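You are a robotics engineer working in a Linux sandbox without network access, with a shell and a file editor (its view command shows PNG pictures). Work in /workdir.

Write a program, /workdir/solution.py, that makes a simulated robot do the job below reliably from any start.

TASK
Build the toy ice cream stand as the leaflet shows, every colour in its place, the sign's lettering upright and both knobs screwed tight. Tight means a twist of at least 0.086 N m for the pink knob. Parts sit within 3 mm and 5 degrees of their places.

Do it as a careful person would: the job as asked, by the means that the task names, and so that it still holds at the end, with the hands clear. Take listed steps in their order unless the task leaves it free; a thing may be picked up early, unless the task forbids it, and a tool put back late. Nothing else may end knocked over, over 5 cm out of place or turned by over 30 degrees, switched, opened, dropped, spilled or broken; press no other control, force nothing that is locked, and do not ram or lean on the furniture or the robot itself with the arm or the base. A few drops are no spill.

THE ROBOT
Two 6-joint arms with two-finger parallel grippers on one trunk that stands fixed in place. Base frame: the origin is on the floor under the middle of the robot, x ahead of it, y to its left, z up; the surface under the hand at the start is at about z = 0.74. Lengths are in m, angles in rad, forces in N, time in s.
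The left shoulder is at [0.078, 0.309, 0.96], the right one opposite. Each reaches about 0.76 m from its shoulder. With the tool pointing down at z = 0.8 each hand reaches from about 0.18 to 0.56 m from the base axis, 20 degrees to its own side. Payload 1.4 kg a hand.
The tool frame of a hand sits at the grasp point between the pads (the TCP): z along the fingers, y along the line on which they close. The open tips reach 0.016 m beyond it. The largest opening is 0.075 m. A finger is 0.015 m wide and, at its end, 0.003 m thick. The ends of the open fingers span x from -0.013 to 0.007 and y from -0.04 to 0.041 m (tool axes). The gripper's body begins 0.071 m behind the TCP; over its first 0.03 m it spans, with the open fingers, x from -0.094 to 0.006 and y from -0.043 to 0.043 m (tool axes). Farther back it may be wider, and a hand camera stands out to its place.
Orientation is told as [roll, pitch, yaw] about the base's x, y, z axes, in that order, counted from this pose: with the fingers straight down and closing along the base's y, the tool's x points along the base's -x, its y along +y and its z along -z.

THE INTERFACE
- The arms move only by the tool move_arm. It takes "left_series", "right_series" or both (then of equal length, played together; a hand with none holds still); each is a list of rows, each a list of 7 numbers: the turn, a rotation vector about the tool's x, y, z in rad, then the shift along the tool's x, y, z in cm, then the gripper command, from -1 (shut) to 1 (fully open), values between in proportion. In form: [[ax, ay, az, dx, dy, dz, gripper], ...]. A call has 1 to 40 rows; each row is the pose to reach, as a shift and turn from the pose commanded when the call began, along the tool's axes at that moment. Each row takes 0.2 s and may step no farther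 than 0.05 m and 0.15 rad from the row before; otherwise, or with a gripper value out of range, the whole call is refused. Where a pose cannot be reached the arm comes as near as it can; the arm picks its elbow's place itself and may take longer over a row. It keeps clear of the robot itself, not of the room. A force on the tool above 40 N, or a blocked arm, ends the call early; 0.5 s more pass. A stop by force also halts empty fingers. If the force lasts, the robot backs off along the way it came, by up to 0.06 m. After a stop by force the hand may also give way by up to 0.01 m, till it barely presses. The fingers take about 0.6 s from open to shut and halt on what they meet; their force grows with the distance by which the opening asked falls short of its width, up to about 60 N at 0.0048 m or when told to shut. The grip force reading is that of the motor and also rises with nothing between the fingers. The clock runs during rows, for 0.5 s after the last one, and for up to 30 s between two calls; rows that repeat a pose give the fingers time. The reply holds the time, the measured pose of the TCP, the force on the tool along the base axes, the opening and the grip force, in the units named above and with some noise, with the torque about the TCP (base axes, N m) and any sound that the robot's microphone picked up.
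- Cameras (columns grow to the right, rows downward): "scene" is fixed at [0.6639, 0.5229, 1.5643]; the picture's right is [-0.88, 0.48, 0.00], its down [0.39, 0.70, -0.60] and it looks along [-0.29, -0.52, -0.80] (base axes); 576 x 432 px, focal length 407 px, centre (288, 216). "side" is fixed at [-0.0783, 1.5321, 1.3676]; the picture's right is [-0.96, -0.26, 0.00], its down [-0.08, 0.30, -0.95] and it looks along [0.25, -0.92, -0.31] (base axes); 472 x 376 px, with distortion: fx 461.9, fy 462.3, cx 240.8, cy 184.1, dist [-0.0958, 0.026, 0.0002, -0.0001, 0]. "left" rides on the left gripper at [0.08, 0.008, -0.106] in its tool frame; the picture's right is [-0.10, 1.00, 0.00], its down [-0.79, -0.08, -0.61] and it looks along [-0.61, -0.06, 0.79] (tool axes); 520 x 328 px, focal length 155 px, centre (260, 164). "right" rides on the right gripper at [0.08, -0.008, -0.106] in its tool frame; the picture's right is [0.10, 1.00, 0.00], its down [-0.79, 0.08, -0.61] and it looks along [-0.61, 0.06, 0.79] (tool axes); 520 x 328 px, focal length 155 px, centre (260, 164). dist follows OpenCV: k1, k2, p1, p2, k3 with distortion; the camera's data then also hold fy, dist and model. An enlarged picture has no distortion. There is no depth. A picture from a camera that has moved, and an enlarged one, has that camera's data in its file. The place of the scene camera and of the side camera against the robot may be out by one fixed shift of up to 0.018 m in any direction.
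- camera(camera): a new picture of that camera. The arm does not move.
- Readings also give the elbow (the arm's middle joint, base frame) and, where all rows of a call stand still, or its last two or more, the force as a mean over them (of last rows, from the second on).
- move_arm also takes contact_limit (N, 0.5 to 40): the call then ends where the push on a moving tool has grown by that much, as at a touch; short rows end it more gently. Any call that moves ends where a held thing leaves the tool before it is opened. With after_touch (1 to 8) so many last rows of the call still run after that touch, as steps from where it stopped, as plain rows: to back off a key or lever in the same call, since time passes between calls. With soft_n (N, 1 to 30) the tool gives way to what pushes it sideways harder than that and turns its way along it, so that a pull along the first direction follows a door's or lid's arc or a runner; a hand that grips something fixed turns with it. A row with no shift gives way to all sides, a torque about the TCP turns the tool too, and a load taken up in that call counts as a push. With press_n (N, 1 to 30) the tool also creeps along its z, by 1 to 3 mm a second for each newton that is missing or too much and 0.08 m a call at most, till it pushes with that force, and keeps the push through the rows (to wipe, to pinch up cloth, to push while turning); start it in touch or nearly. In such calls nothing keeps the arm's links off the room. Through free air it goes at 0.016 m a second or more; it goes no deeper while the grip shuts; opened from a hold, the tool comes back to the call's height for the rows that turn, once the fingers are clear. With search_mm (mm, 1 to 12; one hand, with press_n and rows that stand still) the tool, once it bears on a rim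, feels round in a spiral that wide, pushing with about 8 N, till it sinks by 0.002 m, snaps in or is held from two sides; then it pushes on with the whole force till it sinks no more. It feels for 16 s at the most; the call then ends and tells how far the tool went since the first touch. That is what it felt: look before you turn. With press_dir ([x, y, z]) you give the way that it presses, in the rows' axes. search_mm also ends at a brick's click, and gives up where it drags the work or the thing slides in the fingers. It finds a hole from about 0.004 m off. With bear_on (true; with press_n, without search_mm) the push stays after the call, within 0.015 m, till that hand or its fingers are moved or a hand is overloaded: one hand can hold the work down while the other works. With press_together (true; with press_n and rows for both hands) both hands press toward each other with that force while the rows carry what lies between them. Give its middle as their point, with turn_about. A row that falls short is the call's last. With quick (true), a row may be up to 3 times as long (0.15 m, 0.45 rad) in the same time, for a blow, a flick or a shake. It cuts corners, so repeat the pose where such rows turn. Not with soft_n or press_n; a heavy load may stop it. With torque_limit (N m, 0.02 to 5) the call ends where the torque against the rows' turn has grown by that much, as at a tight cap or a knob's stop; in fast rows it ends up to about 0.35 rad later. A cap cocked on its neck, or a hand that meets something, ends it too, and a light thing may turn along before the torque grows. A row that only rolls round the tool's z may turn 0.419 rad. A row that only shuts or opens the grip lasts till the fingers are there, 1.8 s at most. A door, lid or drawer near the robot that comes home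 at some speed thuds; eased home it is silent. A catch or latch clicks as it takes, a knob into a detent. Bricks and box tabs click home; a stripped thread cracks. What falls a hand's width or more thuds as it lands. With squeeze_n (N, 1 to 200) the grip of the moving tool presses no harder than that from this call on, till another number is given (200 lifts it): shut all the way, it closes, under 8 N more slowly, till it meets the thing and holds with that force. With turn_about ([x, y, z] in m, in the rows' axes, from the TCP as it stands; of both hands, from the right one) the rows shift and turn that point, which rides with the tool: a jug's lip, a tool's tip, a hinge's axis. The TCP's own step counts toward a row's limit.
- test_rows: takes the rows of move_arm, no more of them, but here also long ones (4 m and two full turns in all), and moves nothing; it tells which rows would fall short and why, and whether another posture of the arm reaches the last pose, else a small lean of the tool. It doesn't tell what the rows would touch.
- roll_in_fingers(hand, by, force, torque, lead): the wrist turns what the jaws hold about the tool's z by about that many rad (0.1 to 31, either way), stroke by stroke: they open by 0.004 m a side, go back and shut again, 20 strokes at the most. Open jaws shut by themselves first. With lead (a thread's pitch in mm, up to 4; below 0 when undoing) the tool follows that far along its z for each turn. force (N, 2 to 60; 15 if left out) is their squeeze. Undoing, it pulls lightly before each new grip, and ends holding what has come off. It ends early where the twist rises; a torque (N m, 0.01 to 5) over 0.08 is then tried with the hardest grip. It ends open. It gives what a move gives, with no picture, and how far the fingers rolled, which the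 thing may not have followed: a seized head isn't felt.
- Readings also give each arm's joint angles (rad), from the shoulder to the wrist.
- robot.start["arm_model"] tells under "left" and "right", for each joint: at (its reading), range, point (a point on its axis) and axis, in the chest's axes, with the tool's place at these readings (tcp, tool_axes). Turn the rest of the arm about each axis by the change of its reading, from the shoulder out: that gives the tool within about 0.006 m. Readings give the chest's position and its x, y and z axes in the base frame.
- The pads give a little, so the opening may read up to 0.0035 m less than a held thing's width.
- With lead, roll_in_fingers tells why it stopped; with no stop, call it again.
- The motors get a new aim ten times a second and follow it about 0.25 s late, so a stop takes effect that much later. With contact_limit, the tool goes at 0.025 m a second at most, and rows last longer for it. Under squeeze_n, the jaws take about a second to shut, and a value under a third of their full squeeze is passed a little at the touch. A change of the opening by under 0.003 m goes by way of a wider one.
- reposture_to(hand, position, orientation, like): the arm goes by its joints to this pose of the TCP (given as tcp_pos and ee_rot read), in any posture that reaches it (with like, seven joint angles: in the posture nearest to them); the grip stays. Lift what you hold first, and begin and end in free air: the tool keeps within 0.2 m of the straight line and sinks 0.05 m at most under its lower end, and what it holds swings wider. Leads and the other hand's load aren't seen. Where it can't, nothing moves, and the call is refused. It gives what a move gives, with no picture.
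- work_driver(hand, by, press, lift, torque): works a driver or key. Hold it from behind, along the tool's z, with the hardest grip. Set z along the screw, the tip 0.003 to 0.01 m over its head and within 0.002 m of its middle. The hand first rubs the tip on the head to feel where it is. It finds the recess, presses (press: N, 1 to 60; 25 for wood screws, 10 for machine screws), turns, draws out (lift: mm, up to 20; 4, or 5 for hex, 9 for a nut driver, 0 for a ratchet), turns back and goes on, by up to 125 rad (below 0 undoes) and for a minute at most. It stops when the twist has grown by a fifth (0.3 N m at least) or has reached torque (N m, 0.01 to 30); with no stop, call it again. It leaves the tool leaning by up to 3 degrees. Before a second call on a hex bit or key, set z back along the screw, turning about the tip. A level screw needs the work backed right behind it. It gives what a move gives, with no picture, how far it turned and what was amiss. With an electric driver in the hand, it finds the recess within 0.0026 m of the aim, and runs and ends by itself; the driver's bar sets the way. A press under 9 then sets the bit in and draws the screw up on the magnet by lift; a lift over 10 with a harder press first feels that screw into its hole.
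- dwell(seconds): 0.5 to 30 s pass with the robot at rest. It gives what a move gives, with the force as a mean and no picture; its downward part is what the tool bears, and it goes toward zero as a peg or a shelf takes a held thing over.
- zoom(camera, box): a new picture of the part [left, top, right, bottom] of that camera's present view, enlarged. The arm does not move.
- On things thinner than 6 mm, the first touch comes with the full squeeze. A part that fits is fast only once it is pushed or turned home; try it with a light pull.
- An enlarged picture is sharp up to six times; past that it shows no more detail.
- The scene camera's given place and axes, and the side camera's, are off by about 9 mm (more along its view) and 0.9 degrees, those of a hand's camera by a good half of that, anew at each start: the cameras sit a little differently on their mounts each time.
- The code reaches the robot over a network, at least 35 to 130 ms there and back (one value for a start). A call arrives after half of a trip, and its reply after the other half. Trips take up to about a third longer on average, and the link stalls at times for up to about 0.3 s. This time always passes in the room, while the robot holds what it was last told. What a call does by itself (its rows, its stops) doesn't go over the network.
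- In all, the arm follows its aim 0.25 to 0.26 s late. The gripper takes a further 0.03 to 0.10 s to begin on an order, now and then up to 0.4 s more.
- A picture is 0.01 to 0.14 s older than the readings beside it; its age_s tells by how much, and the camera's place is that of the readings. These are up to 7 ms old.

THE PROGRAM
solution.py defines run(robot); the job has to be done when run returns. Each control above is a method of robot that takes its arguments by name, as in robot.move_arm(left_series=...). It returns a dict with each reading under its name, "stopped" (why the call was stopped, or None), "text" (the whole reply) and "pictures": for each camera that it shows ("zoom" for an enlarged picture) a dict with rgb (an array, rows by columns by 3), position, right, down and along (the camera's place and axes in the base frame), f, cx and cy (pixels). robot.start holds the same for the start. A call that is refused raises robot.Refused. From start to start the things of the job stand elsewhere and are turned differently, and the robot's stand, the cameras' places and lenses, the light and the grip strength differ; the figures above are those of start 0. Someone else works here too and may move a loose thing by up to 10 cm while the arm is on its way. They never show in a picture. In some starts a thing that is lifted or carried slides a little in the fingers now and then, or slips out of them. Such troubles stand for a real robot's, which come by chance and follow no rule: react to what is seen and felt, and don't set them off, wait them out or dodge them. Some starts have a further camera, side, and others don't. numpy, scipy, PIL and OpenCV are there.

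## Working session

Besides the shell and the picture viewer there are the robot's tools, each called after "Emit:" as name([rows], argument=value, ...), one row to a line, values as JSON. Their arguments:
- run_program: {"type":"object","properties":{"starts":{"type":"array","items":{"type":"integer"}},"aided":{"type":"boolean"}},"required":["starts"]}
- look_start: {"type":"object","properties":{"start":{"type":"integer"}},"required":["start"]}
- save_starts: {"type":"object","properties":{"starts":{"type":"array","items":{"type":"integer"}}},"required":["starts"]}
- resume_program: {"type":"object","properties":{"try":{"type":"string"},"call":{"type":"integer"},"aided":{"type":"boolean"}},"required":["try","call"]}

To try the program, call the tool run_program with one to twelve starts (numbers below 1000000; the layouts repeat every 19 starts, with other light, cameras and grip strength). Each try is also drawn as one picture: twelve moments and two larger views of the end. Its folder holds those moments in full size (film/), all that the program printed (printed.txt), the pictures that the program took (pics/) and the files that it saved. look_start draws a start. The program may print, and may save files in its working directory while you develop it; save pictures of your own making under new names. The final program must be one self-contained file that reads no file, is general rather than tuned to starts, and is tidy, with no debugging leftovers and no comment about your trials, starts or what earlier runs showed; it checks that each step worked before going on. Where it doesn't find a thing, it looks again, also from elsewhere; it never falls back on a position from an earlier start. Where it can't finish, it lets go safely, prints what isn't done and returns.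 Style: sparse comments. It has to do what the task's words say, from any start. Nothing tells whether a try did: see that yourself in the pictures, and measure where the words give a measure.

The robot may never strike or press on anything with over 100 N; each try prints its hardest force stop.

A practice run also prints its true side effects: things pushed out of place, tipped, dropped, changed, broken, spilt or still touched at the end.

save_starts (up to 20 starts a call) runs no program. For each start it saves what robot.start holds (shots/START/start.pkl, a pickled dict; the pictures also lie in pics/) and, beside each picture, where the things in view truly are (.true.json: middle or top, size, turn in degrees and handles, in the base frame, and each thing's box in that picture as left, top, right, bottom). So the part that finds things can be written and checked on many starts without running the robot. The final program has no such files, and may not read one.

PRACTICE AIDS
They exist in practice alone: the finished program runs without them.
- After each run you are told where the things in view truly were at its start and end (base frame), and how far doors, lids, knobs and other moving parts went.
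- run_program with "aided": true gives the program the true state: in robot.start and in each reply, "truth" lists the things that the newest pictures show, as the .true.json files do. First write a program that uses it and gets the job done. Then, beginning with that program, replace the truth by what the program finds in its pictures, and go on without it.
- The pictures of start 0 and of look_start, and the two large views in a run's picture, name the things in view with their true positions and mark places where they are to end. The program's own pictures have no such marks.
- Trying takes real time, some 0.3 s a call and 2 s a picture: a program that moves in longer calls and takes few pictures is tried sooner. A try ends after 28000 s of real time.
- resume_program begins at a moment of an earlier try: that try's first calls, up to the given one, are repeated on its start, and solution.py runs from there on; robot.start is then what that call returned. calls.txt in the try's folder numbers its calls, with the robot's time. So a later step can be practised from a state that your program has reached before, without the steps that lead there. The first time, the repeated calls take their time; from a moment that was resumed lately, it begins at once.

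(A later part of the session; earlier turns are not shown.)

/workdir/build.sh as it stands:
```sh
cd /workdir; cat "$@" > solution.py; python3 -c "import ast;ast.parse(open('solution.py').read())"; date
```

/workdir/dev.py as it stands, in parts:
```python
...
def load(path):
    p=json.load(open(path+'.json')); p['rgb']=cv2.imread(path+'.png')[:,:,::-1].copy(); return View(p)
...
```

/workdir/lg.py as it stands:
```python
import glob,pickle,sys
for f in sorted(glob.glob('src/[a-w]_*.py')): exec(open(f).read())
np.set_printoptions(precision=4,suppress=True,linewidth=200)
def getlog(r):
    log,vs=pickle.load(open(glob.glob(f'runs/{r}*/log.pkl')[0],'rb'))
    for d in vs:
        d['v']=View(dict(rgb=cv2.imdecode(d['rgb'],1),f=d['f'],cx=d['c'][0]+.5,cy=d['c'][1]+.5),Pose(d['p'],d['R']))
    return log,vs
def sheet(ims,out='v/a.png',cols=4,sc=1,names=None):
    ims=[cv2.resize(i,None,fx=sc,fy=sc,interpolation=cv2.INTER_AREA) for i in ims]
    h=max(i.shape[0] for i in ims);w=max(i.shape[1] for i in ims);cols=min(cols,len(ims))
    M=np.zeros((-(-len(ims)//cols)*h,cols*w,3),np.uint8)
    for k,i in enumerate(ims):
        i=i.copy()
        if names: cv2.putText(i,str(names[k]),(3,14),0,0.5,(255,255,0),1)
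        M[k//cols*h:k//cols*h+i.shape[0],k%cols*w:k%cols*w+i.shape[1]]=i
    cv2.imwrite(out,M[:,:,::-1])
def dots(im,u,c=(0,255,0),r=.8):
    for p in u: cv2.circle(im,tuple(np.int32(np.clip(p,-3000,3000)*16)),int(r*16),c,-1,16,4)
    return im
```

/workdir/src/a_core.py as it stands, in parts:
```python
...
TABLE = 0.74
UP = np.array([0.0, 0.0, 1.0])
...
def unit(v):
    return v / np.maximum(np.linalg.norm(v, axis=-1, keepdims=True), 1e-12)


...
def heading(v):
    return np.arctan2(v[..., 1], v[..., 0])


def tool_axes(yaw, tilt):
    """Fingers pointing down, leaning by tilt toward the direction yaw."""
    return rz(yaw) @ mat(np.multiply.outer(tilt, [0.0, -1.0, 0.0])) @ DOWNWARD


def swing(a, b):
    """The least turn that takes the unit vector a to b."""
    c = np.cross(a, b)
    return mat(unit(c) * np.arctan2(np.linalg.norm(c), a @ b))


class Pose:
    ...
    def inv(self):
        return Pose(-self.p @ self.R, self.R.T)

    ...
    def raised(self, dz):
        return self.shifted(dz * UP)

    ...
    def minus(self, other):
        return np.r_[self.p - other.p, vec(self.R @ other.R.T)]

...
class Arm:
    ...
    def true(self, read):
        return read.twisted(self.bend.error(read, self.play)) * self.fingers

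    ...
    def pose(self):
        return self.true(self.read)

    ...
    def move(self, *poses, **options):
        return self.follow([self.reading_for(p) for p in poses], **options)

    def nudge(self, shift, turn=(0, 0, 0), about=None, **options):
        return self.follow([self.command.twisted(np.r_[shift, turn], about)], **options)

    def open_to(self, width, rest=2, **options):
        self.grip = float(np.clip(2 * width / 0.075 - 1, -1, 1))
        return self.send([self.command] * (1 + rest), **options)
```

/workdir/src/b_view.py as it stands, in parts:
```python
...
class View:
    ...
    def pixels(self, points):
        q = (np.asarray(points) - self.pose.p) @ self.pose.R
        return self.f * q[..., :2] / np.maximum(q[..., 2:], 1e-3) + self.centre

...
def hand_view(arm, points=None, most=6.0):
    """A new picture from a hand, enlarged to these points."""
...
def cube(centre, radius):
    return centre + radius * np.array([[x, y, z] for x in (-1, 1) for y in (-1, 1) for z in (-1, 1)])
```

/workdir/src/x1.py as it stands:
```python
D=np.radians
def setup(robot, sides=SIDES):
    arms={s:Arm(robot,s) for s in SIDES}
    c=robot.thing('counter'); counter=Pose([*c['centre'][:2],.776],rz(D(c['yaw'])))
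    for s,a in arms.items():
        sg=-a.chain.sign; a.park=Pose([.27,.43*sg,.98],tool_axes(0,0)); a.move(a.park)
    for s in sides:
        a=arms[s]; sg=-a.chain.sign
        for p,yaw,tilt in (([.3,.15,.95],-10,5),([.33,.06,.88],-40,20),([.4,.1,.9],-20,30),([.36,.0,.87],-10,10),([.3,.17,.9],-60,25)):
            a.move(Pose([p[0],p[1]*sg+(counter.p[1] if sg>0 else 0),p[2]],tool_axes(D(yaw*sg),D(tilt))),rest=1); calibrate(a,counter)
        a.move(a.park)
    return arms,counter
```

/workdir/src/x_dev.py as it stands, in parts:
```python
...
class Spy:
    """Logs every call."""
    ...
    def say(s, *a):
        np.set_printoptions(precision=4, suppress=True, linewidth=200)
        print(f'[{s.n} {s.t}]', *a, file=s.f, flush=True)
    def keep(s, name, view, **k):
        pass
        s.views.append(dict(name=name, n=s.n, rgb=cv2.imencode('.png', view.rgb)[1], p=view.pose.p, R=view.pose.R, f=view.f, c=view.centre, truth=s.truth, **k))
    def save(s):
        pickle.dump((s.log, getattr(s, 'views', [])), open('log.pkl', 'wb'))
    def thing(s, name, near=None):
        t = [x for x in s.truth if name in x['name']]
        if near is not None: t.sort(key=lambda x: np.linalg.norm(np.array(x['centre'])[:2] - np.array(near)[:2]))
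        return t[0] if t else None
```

View /workdir/v/a.png

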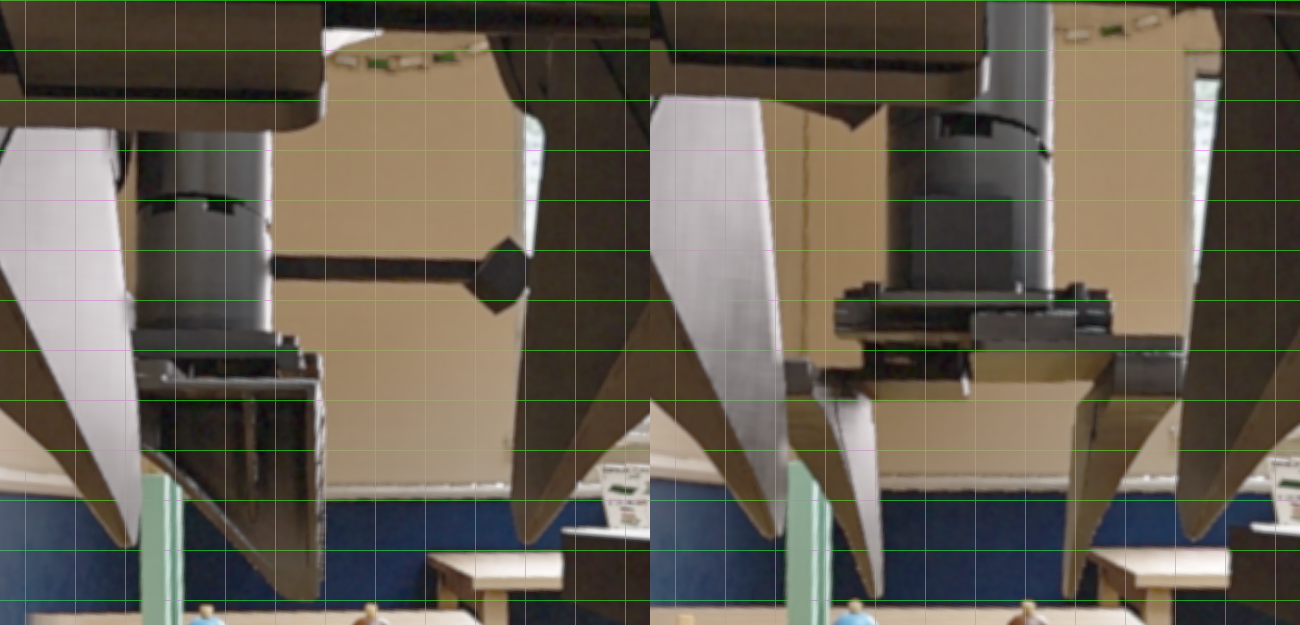

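```bash
cd /workdir; cat >> src/x1.py <<'E'
def find_fingers(arm):
    tips = np.array([[0.004, s * (arm.width / 2 + 0.00175), 0.016] for s in (-1, 1)])
    view = hand_view(arm, arm.pose(cube(tips.mean(0), 1) * 0 + tips.mean(0) + cube(np.zeros(3), 1) * [0.01, 0.05, 0.012]))
    grey = view.rgb.max(2)
    dark = cv2.morphologyEx((grey < 0.45 * np.percentile(grey, 70)).astype(np.uint8), cv2.MORPH_OPEN, np.ones((3, 3)))
    n, labels = cv2.connectedComponents(dark)
    found = []
    for tip in tips:
        u = view.pixels(arm.pose(tip + [0, np.sign(tip[1]) * 0.008, -0.04]))
        u = np.clip(u, 0, view.size - 1).astype(int)
        rows, columns = np.nonzero(labels == labels[u[1], u[0]])
        found.append([columns[rows <= rows.min() + 3].mean(), rows.min() - 0.5])
    rays = unit(view.rays(found) @ arm.pose.R)
    k = np.linalg.lstsq(np.c_[-rays[0], rays[1]], tips[1] - tips[0], rcond=None)[0]
    arm.fingers = Pose(arm.mount.p + (rays * k[:, None] - tips).mean(0))
    arm.robot.say('fingers', arm.side, arm.fingers.p * 1000, found)
def setup2(robot):
    arms,counter=setup(robot)
    for a in arms.values():
        a.move(Pose(counter([0,-.015,.11]),tool_axes(0,0)));a.move(Pose(counter([0,.0,.03]),tool_axes(0,D(10))),rest=1); find_fingers(a); a.move(a.pose.raised(.1),a.park)
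    return arms,counter
def state(robot,nm,near):
    t=robot.thing(nm,near); return t and (t['centre'],t['yaw'],t['tilt'])
def settle(a,P,n=3,tol=.0005):
    for k in range(n):
        e=P.minus(a.pose)
        if np.linalg.norm(e[:3])<tol: break
        a.nudge(e[:3],e[3:]*.5)
def pick(robot,a,nm,near,zg,tilt,yaw=None,w=.07,sq=25,c=None,up=.93):
    c=np.array(robot.thing(nm,near)['centre'] if c is None else c); yaw=heading(c-a.chain.base) if yaw is None else yaw
    P=Pose([c[0],c[1],TABLE+zg],tool_axes(yaw,D(tilt))); a.grip=2*w/.075-1
    a.move(P.raised(up-P.p[2]),P.raised(.03)); a.move(P,step=.015); settle(a,P)
    a.open_to(0,squeeze_n=sq)
    a.inhand=a.pose.inv()*Pose([c[0],c[1],TABLE]); a.tilt=tilt; a.inhand.p[1]=(a.inhand.R@[0,0,zg])[1]*-1
    robot.say('picked',nm,a.width,a.reply[a.side+'_gripper_force'],a.pose.minus(P)*1000)
    a.move(P.raised(up-P.p[2])); robot.keep('held '+nm,hand_view(a,cube(a.pose.p,.035)),tool=(a.pose.p,a.pose.R),width=a.width)
    robot.say(' lifted',state(robot,nm,a.pose.p),'pred',(a.pose*a.inhand).p)
    return P
def over(a,p,yaw=None):
    yaw=heading(p-a.chain.base) if yaw is None else yaw
    R=tool_axes(yaw,D(a.tilt)); R=swing((R@a.inhand.R)[:,2],UP)@R
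    return Pose(p-R@a.inhand.p,R)
def trial(robot,a,nm,seat,clear,offs,yaw=None,limit=10):
    for k,off in enumerate(offs):
        P=over(a,seat+np.r_[off,0]/1000,yaw)
        if k==0: a.move(P.raised(max(.93-P.p[2],clear+.02)))
        a.move(P.raised(clear+.012)); a.move(P.raised(clear+.004)); settle(a,P.raised(clear+.004))
        if k==0 or k==len(offs)-1: robot.keep('hover '+nm,hand_view(a,cube(seat+[0,0,.02],.04)),tool=(a.pose.p,a.pose.R),width=a.width)
        s=a.nudge([0,0,-clear-.014],contact_limit=limit)
        robot.say(nm,'off',off,'stop',bool(s),'rest mm',((a.pose*a.inhand).p-seat)*1000,'F',a.force,state(robot,nm,seat),[l for l in a.reply['text'].split('\n') if 'sound' in l or 'click' in l or 'heard' in l])
        if k<len(offs)-1:
            s=a.nudge([0,0,clear+.006],contact_limit=12); robot.say('   up',s and s[:90],a.force,state(robot,nm,seat),a.width)
            if s: break
def leave(robot,a,nm,seat):
    a.open_to(a.width+.014); a.nudge([0,0,.06]); robot.say('  left',state(robot,nm,seat),'seat',seat,state(robot,'counter',seat)); a.move(a.pose.raised(max(0,.95-a.pose.p[2])))
E
cat > exp.py <<'E'
def run(robot):
    robot=Spy(robot)
    try: go(robot)
    finally: robot.save()
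def go(robot):
    arms,counter=setup2(robot)
    L,R=arms['left'],arms['right']
    R.move(Pose([.33,-.15,.95],tool_axes(0,D(20))))
    pick(robot,R,'cone',[.56,-.23],.048,25,up=.86)
    seat=counter([.07,-.0285,-.02])
    trial(robot,R,'cone',seat,.02,[[3.5,0],[0,2.5],[-2.5,0],[0,-1.5],[0,0],[0,0]])
    leave(robot,R,'cone',seat)
    z=robot.thing('cone',seat)['foot_top_z'][0]; robot.say(z)
    pick(robot,R,'pink toy',None,.017,20)
    seat=np.r_[seat[:2],z+.056]
    trial(robot,R,'pink toy',seat,.012,[[3.5,0],[0,2.5],[-2.5,0],[0,-1.5],[1.5,0],[0,0],[0,0]])
    leave(robot,R,'pink toy',seat)
    z=robot.thing('pink toy',seat)['foot_top_z'][0]; robot.say(z)
    pick(robot,R,'brown toy',None,.017,20)
    seat=np.r_[seat[:2],z+.034]
    trial(robot,R,'brown toy',seat,.012,[[0,2.5],[-1.5,0],[0,0]])
    leave(robot,R,'brown toy',seat)
    z=robot.thing('brown toy',seat)['foot_top_z'][0]; robot.say(z)
    R.move(Pose([.5,-.1,.97],tool_axes(D(20),D(30))))
    pick(robot,R,'cherry',None,.016,32,w=.05,up=.97,yaw=D(0))
    seat=np.r_[seat[:2],z+.034]
    trial(robot,R,'cherry',seat,.012,[[0,2.5],[-2.5,0],[1.5,0],[0,0]])
    leave(robot,R,'cherry',seat)
    robot.say(robot.thing('cherry',seat))
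    R.move(R.park)
E
bash build.sh src/a_core.py src/b_view.py src/c_fit.py src/x_dev.py src/x1.py exp.py
```

```text
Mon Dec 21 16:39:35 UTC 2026
```

Emit:
run_program(starts=[3], aided=true)

```text
start 3: the program ran to its end; ended at 252 s after 225 calls; force stops 0; side effects: none; picture: runs/007_start3/film.png
truly, at the start (base frame, m): toy ice cream counter middle [0.412, -0.059, 0.758], turned -86.0 degrees; toy cone middle [0.278, 0.219, 0.773], turned -162.0 degrees; pink toy scoop middle [0.334, -0.287, 0.762], turned -108.0 degrees; brown toy scoop middle [0.34, -0.456, 0.762], turned 70.0 degrees; toy cream swirl middle [0.604, 0.268, 0.757], turned 2.0 degrees; toy cone middle [0.56, -0.23, 0.773], turned 120.0 degrees; yellow toy scoop middle [0.44, 0.191, 0.762], turned 15.0 degrees; green toy scoop middle [0.34, 0.3, 0.762], turned 9.0 degrees; toy cherry middle [0.596, -0.099, 0.754], turned -16.0 degrees; toy cone middle [0.279, 0.132, 0.773], turned -43.0 degrees; blue toy scoop middle [0.499, -0.457, 0.762], turned -24.0 degrees; purple toy scoop middle [0.433, 0.276, 0.762], turned 40.0 degrees; toy toffee stick middle [0.222, -0.087, 0.759], turned 156.0 degrees; green post middle [0.508, -0.308, 0.851], turned -86.0 degrees; green post middle [0.512, -0.364, 0.851], turned -86.0 degrees; ice cream sign middle [0.274, -0.077, 0.76], turned -90.0 degrees
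truly, at the end (base frame, m): toy ice cream counter middle [0.412, -0.059, 0.758], turned -86.0 degrees; toy cone middle [0.278, 0.219, 0.773], turned -162.0 degrees; pink toy scoop middle [0.388, -0.13, 0.836], turned -84.0 degrees; brown toy scoop middle [0.388, -0.13, 0.87], turned 128.0 degrees; toy cream swirl middle [0.604, 0.268, 0.757], turned 2.0 degrees; toy cone middle [0.389, -0.13, 0.791], turned 136.0 degrees; yellow toy scoop middle [0.44, 0.191, 0.762], turned 15.0 degrees; green toy scoop middle [0.34, 0.3, 0.762], turned 9.0 degrees; toy cherry middle [0.388, -0.13, 0.895], turned 11.0 degrees; toy cone middle [0.279, 0.132, 0.773], turned -43.0 degrees; blue toy scoop middle [0.499, -0.457, 0.762], turned -24.0 degrees; purple toy scoop middle [0.433, 0.276, 0.762], turned 40.0 degrees; toy toffee stick middle [0.222, -0.087, 0.759], turned 156.0 degrees; green post middle [0.508, -0.308, 0.851], turned -86.0 degrees; green post middle [0.512, -0.364, 0.851], turned -86.0 degrees; ice cream sign middle [0.274, -0.077, 0.76], turned -90.0 degrees
```

```bash
cd /workdir; cat runs/007*/dbg.txt | grep -v '^left_\|^chest\| cal '
```

```text
[27 36.5] fingers left [ 9.9353 25.6712 14.751 ] [[np.float64(260.13961038961037), np.float64(-0.5)], [np.float64(473.1276595744681), np.float64(158.5)]]
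[31 45.2] fingers right [-3.5186 -0.232   0.5388] [[np.float64(75.67647058823529), np.float64(161.5)], [np.float64(431.5128205128205), np.float64(189.5)]]
[39 59.8] picked cone 0.0429 22.6 [-0.0807 -0.2822 -1.1848  3.7134  2.469   2.8635]
[41 61.0]  lifted ([0.557, -0.231, 0.842], 120.0, 1) pred [ 0.5568 -0.2317  0.8091]
[49 68.6] cone off [3.5, 0] stop True rest mm [ 2.0377 -2.0357 20.1728] F [ 0.3  0.5 -0.4] ([0.39, -0.132, 0.809], 139.0, 1) []
[50 70.2]    up None [ 1.   0.3 -2.1] ([0.39, -0.133, 0.83], 139.0, 1) 0.0429
[56 75.5] cone off [0, 2.5] stop True rest mm [ 1.2762  3.1926 20.291 ] F [-1.2 -0.6  0.7] ([0.389, -0.127, 0.81], 140.0, 2) []
[57 77.2]    up None [ 0.2 -0.3 -1.2] ([0.387, -0.128, 0.831], 140.0, 2) 0.0429
[61 81.6] cone off [-2.5, 0] stop True rest mm [3.267  3.0616 3.3795] F [-0.5  0.2  0.4] ([0.391, -0.129, 0.793], 139.0, 5) []
[62 83.2]    up None [ 1.4  0.7 -1.5] ([0.387, -0.131, 0.814], 139.0, 6) 0.0429
[68 89.2] cone off [0, -1.5] stop True rest mm [4.0045 1.8547 3.3315] F [ 0.   0.6 -0.3] ([0.391, -0.129, 0.793], 139.0, 6) []
[69 90.8]    up None [-0.1 -0.3 -3.4] ([0.388, -0.132, 0.814], 139.0, 6) 0.0429
[75 96.9] cone off [0, 0] stop True rest mm [4.4525 1.8009 3.2704] F [ 0.5 -1.   0.7] ([0.391, -0.129, 0.793], 139.0, 6) []
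[76 98.5]    up None [-0.6 -1.4 -1.4] ([0.388, -0.131, 0.813], 139.0, 7) 0.0429
[83 104.8] cone off [0, 0] stop True rest mm [3.8372 1.9436 3.4278] F [ 1.6  0.5 -0.7] ([0.391, -0.129, 0.793], 139.0, 6) []
[85 107.1]   left ([0.388, -0.131, 0.791], 139.0, 0) seat [ 0.3885 -0.1308  0.756 ] ([0.412, -0.059, 0.758], -86.0, 0)
[86 108.3] 0.758
[92 116.8] picked pink toy 0.0424 21.6 [  5.6698  -0.2148   0.8175  -1.6814 -10.6215  -1.426 ]
[94 118.6]  lifted ([0.322, -0.288, 0.933], -108.0, 2) pred [ 0.3235 -0.2877  0.9112]
[102 126.5] pink toy off [3.5, 0] stop False rest mm [14.4693  7.3919  3.4704] F [2.6 1.8 5.1] ([0.404, -0.122, 0.842], -80.0, 29) []
[103 127.8]    up None [-0.3 -0.5 -0.7] ([0.396, -0.127, 0.844], -80.0, 32) 0.0422
[109 133.3] pink toy off [0, 2.5] stop False rest mm [9.4591 6.3277 3.7095] F [-0.4  0.7  6. ] ([0.399, -0.123, 0.843], -80.0, 29) []
[110 134.5]    up None [ 1.   0.9 -1.6] ([0.394, -0.126, 0.845], -79.0, 31) 0.0422
[116 139.9] pink toy off [-2.5, 0] stop False rest mm [9.1343 6.2208 3.2786] F [-1.   0.3  6.7] ([0.399, -0.124, 0.842], -80.0, 27) []
[117 141.2]    up None [ 0.7  0.3 -0.5] ([0.394, -0.127, 0.845], -80.0, 29) 0.0422
[123 146.7] pink toy off [0, -1.5] stop False rest mm [9.6684 3.8667 2.8705] F [-1.3 -0.5  5.2] ([0.399, -0.126, 0.842], -81.0, 26) []
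[124 147.9]    up None [-0.2  1.3 -0.8] ([0.393, -0.129, 0.845], -81.0, 27) 0.0422
[130 153.3] pink toy off [1.5, 0] stop False rest mm [10.4767  3.8052  2.6494] F [-1.1  0.3  5.8] ([0.399, -0.126, 0.842], -81.0, 24) []
[131 154.6]    up None [ 1.3 -0.3  0. ] ([0.395, -0.128, 0.844], -80.0, 26) 0.0422
[137 160.0] pink toy off [0, 0] stop False rest mm [8.7427 4.5653 2.4801] F [-0.6 -0.4  6. ] ([0.397, -0.125, 0.842], -81.0, 22) []
[138 161.3]    up None [ 0.  -0.2 -0.6] ([0.392, -0.128, 0.844], -81.0, 23) 0.0419
[145 166.7] pink toy off [0, 0] stop False rest mm [8.2672 4.4672 2.2761] F [3.2 1.5 6.2] ([0.397, -0.126, 0.841], -81.0, 19) []
[147 169.5]   left ([0.389, -0.13, 0.836], -83.0, 0) seat [ 0.3885 -0.1308  0.814 ] ([0.412, -0.059, 0.758], -86.0, 0)
[148 170.4] 0.814
[154 180.0] picked brown toy 0.0436 22.1 [ 1.4015 -1.0838  1.5933 -9.2377  1.142  -4.5798]
[156 181.8]  lifted ([0.335, -0.453, 0.933], 71.0, 1) pred [ 0.335  -0.4536  0.9108]
[164 190.1] brown toy off [0, 2.5] stop False rest mm [ 3.1774  3.1686 -1.6272] F [-2.4 -1.3  5.1] ([0.392, -0.128, 0.871], 128.0, 2) []
[165 191.3]    up None [-0.4  0.1 -0.9] ([0.388, -0.129, 0.874], 128.0, 3) 0.0435
[171 196.8] brown toy off [-1.5, 0] stop False rest mm [ 2.7027  2.1527 -1.617 ] F [ 0.5 -0.9  4.5] ([0.391, -0.128, 0.871], 128.0, 2) []
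[172 198.0]    up None [ 0.4  0.  -1.5] ([0.387, -0.13, 0.876], 128.0, 3) 0.0435
[179 203.7] brown toy off [0, 0] stop False rest mm [ 3.1928  1.2291 -1.4138] F [ 0.2 -0.5  5.3] ([0.392, -0.129, 0.871], 128.0, 2) []
[181 206.4]   left ([0.389, -0.13, 0.87], 128.0, 0) seat [ 0.3885 -0.1308  0.848 ] ([0.412, -0.059, 0.758], -86.0, 0)
[182 207.2] 0.848
[189 216.7] picked cherry 0.0272 21.4 [ 1.4786 -0.3928  0.5059 -2.3556 -6.5686  1.5869]
[191 218.6]  lifted ([0.585, -0.103, 0.957], -15.0, 1) pred [ 0.5863 -0.1014  0.9434]
[199 226.4] cherry off [0, 2.5] stop False rest mm [ 5.7104  5.3226 -0.0198] F [ 0.2 -0.7  3.2] ([0.394, -0.125, 0.896], 12.0, 3) []
[200 227.7]    up None [3.2 0.9 0.5] ([0.388, -0.128, 0.901], 12.0, 5) 0.0272
[206 233.2] cherry off [-2.5, 0] stop False rest mm [5.6849 4.5997 0.009 ] F [2.5 0.9 3.9] ([0.393, -0.126, 0.896], 12.0, 3) []
[207 234.5]    up None [-2.  -2.  -1.4] ([0.383, -0.131, 0.899], 12.0, 6) 0.0272
[213 239.9] cherry off [1.5, 0] stop False rest mm [7.4543 3.2495 0.1802] F [1.5 0.6 4.4] ([0.395, -0.127, 0.896], 11.0, 3) []
[214 241.2]    up None [0.6 1.  0.4] ([0.389, -0.13, 0.902], 11.0, 5) 0.0272
[221 246.7] cherry off [0, 0] stop False rest mm [6.2082 3.703  0.3594] F [-0.6 -0.1  2. ] ([0.394, -0.127, 0.896], 12.0, 2) []
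[223 249.0]   left ([0.388, -0.13, 0.895], 11.0, 0) seat [ 0.3885 -0.1308  0.882 ] ([0.412, -0.059, 0.758], -86.0, 0)
[224 249.8] {'name': 'toy cherry', 'centre': [0.388, -0.13, 0.895], 'size': [0.028, 0.028, 0.027], 'yaw': 11.0, 'tilt': 0, 'foot_top_z': [0.882, 0.909]}
```

```bash
cd /workdir; python3 - <<'E'
exec(open('lg.py').read())
log,vs=getlog('007')
import glob
f=[cv2.imread(x)[:,:,::-1] for x in sorted(glob.glob('runs/007*/pics/*zoom.png'))[10:12]]
sheet(f+[d['v'].rgb for d in vs[:10]],sc=.8,names=['f','f']+[d['name'] for d in vs[:10]])
E
```

```text
(no output)
```

View /workdir/v/a.png

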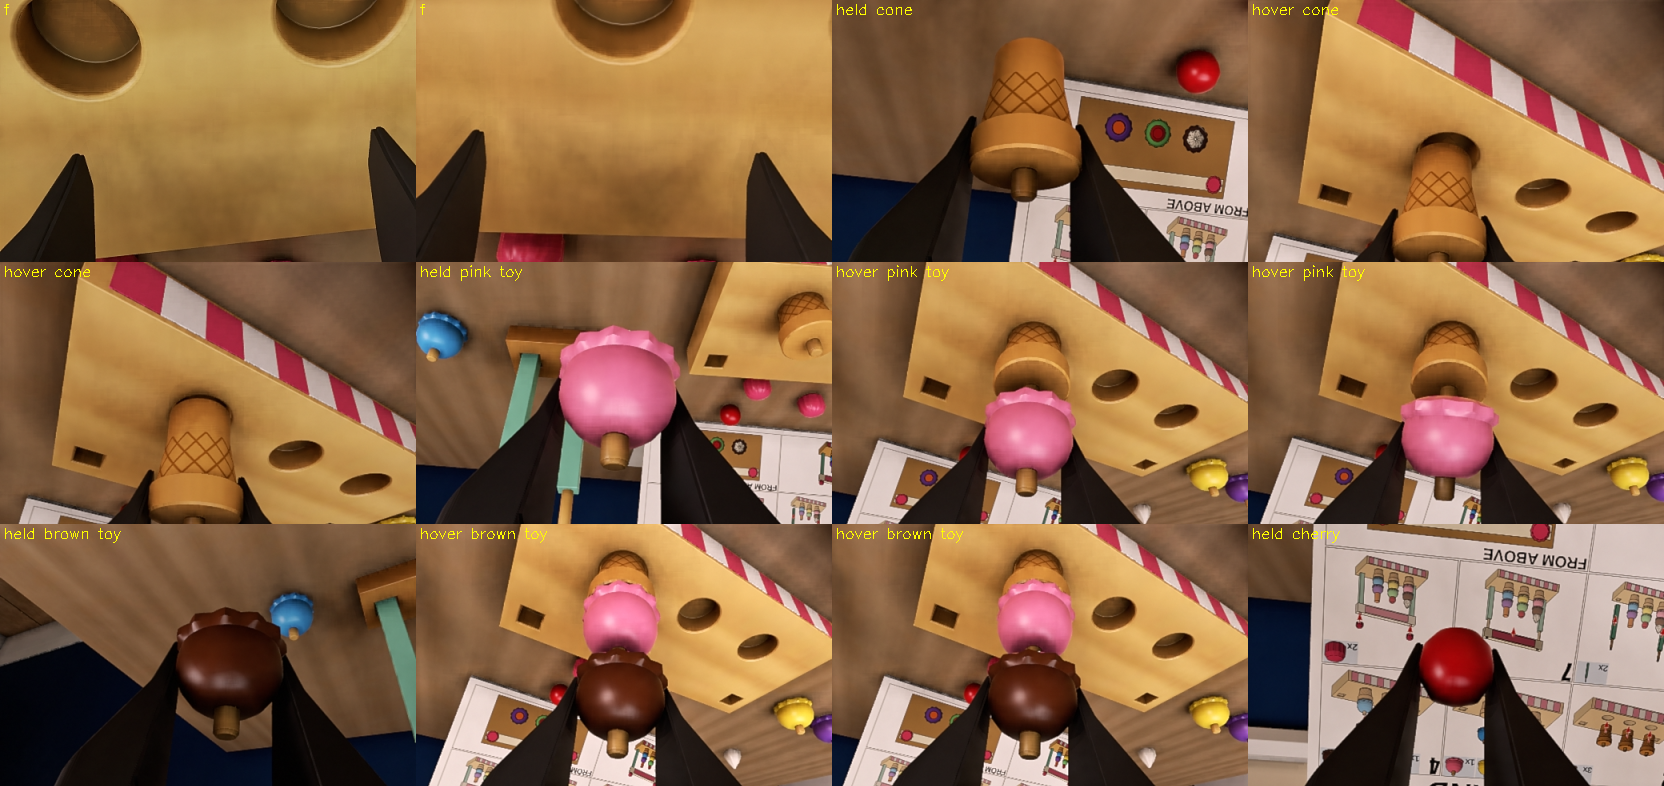

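```bash
cd /workdir; python3 - <<'E'
import json,pickle,cv2,numpy as np,collections
np.set_printoptions(precision=2,suppress=True,linewidth=200)
S=collections.defaultdict(list)
for i in range(19):
    s=pickle.load(open(f'shots/{i}/start.pkl','rb'))
    for cam in('scene','side','left','right'):
        im=s['pictures'][cam]['rgb']; hsv=cv2.cvtColor(im.astype(np.float32)/255,cv2.COLOR_RGB2HSV)
        for t in json.load(open(f'shots/{i}/pics/000_{cam}.true.json'))['things']:
            l,tp,r,b=t['box']; w,h=r-l,b-tp
            if min(w,h)<7 or 'sign' in t['name']: continue
            if 'post' in t['name'] or 'counter' in t['name']:
                p=hsv[tp:b,l:r].reshape(-1,3); m=(p[:,0]>110)&(p[:,0]<190)&(p[:,2]>.15) if 'post' in t['name'] else p[:,2]>np.percentile(p[:,2],70)
                p=p[m]
                if len(p)<10: continue
            else: p=hsv[tp+h//3:b-h//4,l+w//4:r-w//4].reshape(-1,3)
            p=p.copy(); p[:,0]=(p[:,0]+50)%360-50 if 'purple' not in t['name'] else p[:,0]
            S[t['name']].append(np.median(p,0))
for k,v in S.items(): print(k,len(v),*[np.percentile(np.array(v)[:,c],[3,15,50,85,97]) for c in range(3)])
E
```

```text
Traceback (most recent call last):
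  File "<stdin>", line 9, in <module>
KeyError: 'box'
```

```bash
cd /workdir; cat > e7.py <<'E'
import json,pickle,cv2,numpy as np,collections
np.set_printoptions(precision=2,suppress=True,linewidth=200)
S=collections.defaultdict(list)
for i in range(19):
    s=pickle.load(open(f'shots/{i}/start.pkl','rb'))
    for cam in('scene','side','left','right'):
        im=s['pictures'][cam]['rgb']; hsv=cv2.cvtColor(im.astype(np.float32)/255,cv2.COLOR_RGB2HSV)
        for t in json.load(open(f'shots/{i}/pics/000_{cam}.true.json'))['things']:
            if 'box' not in t: continue
            l,tp,r,b=t['box']; w,h=r-l,b-tp
            if min(w,h)<7 or 'sign' in t['name']: continue
            if 'post' in t['name'] or 'counter' in t['name']:
                p=hsv[tp:b,l:r].reshape(-1,3); m=(p[:,0]>110)&(p[:,0]<190)&(p[:,2]>.15) if 'post' in t['name'] else p[:,2]>np.percentile(p[:,2],70)
                p=p[m]
                if len(p)<10: continue
            else: p=hsv[tp+h//3:b-h//4,l+w//4:r-w//4].reshape(-1,3)
            p=p.copy(); p[:,0]=(p[:,0]+50)%360-50 if 'purple' not in t['name'] else p[:,0]
            S[t['name']].append(np.median(p,0))
    if 1:
        p=s['pictures']['scene']; hsv=cv2.cvtColor(p['rgb'].astype(np.float32)/255,cv2.COLOR_RGB2HSV)
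        X,Y=np.meshgrid(np.arange(.35,.6,.02),np.arange(-.4,.3,.02));q=(np.stack([X,Y,0*X+.74],-1).reshape(-1,3)-p['position'])@np.array([p['right'],p['down'],p['along']]).T
        u=(p['f']*q[:,:2]/q[:,2:]+[p['cx'],p['cy']]).astype(int);u=u[(u>=0).all(1)&(u<[576,432]).all(1)]
        S['table'].append(np.median(hsv[u[:,1],u[:,0]],0))
for k,v in S.items(): print(k,len(v),*[np.percentile(np.array(v)[:,c],[3,15,50,85,97]) for c in range(3)])
im=cv2.imread('runs/002_start3/pics/009_zoom.png');print(cv2.cvtColor(im[[60,80,100,230,250,270],[160,130,180,220,190,240]][None].astype(np.float32)/255,cv2.COLOR_BGR2HSV))
E
python3 e7.py
```

```text
toy ice cream counter 76 [35.83 37.46 39.56 42.72 46.2 ] [0.33 0.42 0.54 0.58 0.59] [0.69 0.73 0.81 0.92 0.98]
toy cone 211 [26.81 28.47 30.44 34.34 37.89] [0.53 0.64 0.77 0.88 0.92] [0.22 0.35 0.57 0.74 0.85]
pink toy scoop 74 [-22.79 -17.04 -11.33  -5.85  -0.57] [0.39 0.44 0.55 0.61 0.67] [0.38 0.58 0.68 0.88 0.94]
brown toy scoop 70 [11.19 12.85 15.   17.54 20.96] [0.56 0.75 0.86 0.9  0.92] [0.11 0.15 0.2  0.32 0.39]
toy cream swirl 69 [19.37 29.61 34.29 40.66 53.29] [0.05 0.1  0.17 0.29 0.35] [0.47 0.6  0.73 0.85 0.95]
yellow toy scoop 72 [43.57 44.82 48.54 52.44 55.61] [0.64 0.68 0.74 0.83 0.86] [0.56 0.63 0.78 0.88 1.  ]
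green toy scoop 74 [ 89.74  96.92 103.96 109.27 114.8 ] [0.33 0.43 0.49 0.54 0.59] [0.39 0.47 0.61 0.74 0.9 ]
toy cherry 67 [-2.1  -1.04 -0.23  0.47  1.25] [0.77 0.86 0.94 0.97 1.  ] [0.23 0.33 0.48 0.62 0.79]
blue toy scoop 69 [197.22 200.5  204.27 205.8  207.59] [0.5  0.58 0.68 0.72 0.76] [0.37 0.44 0.6  0.76 0.89]
purple toy scoop 70 [269.14 271.7  275.71 282.89 289.06] [0.47 0.55 0.61 0.65 0.66] [0.29 0.36 0.47 0.63 0.74]
toy toffee stick 67 [12.54 16.09 19.12 23.79 27.15] [0.58 0.87 0.96 0.98 0.99] [0.27 0.35 0.51 0.76 0.89]
green post 130 [114.51 123.81 136.33 147.67 153.65] [0.21 0.27 0.31 0.35 0.38] [0.28 0.37 0.51 0.64 0.75]
table 19 [26.82 28.15 30.48 33.36 37.6 ] [0.27 0.37 0.47 0.53 0.55] [0.45 0.46 0.51 0.62 0.7 ]
[[[344.     0.7    0.76]
  [347.73   0.75   0.69]
  [350.     0.84   0.5 ]
  [344.19   0.66   0.77]
  [352.5    0.8    0.55]
  [351.26   0.84   0.48]]]
```

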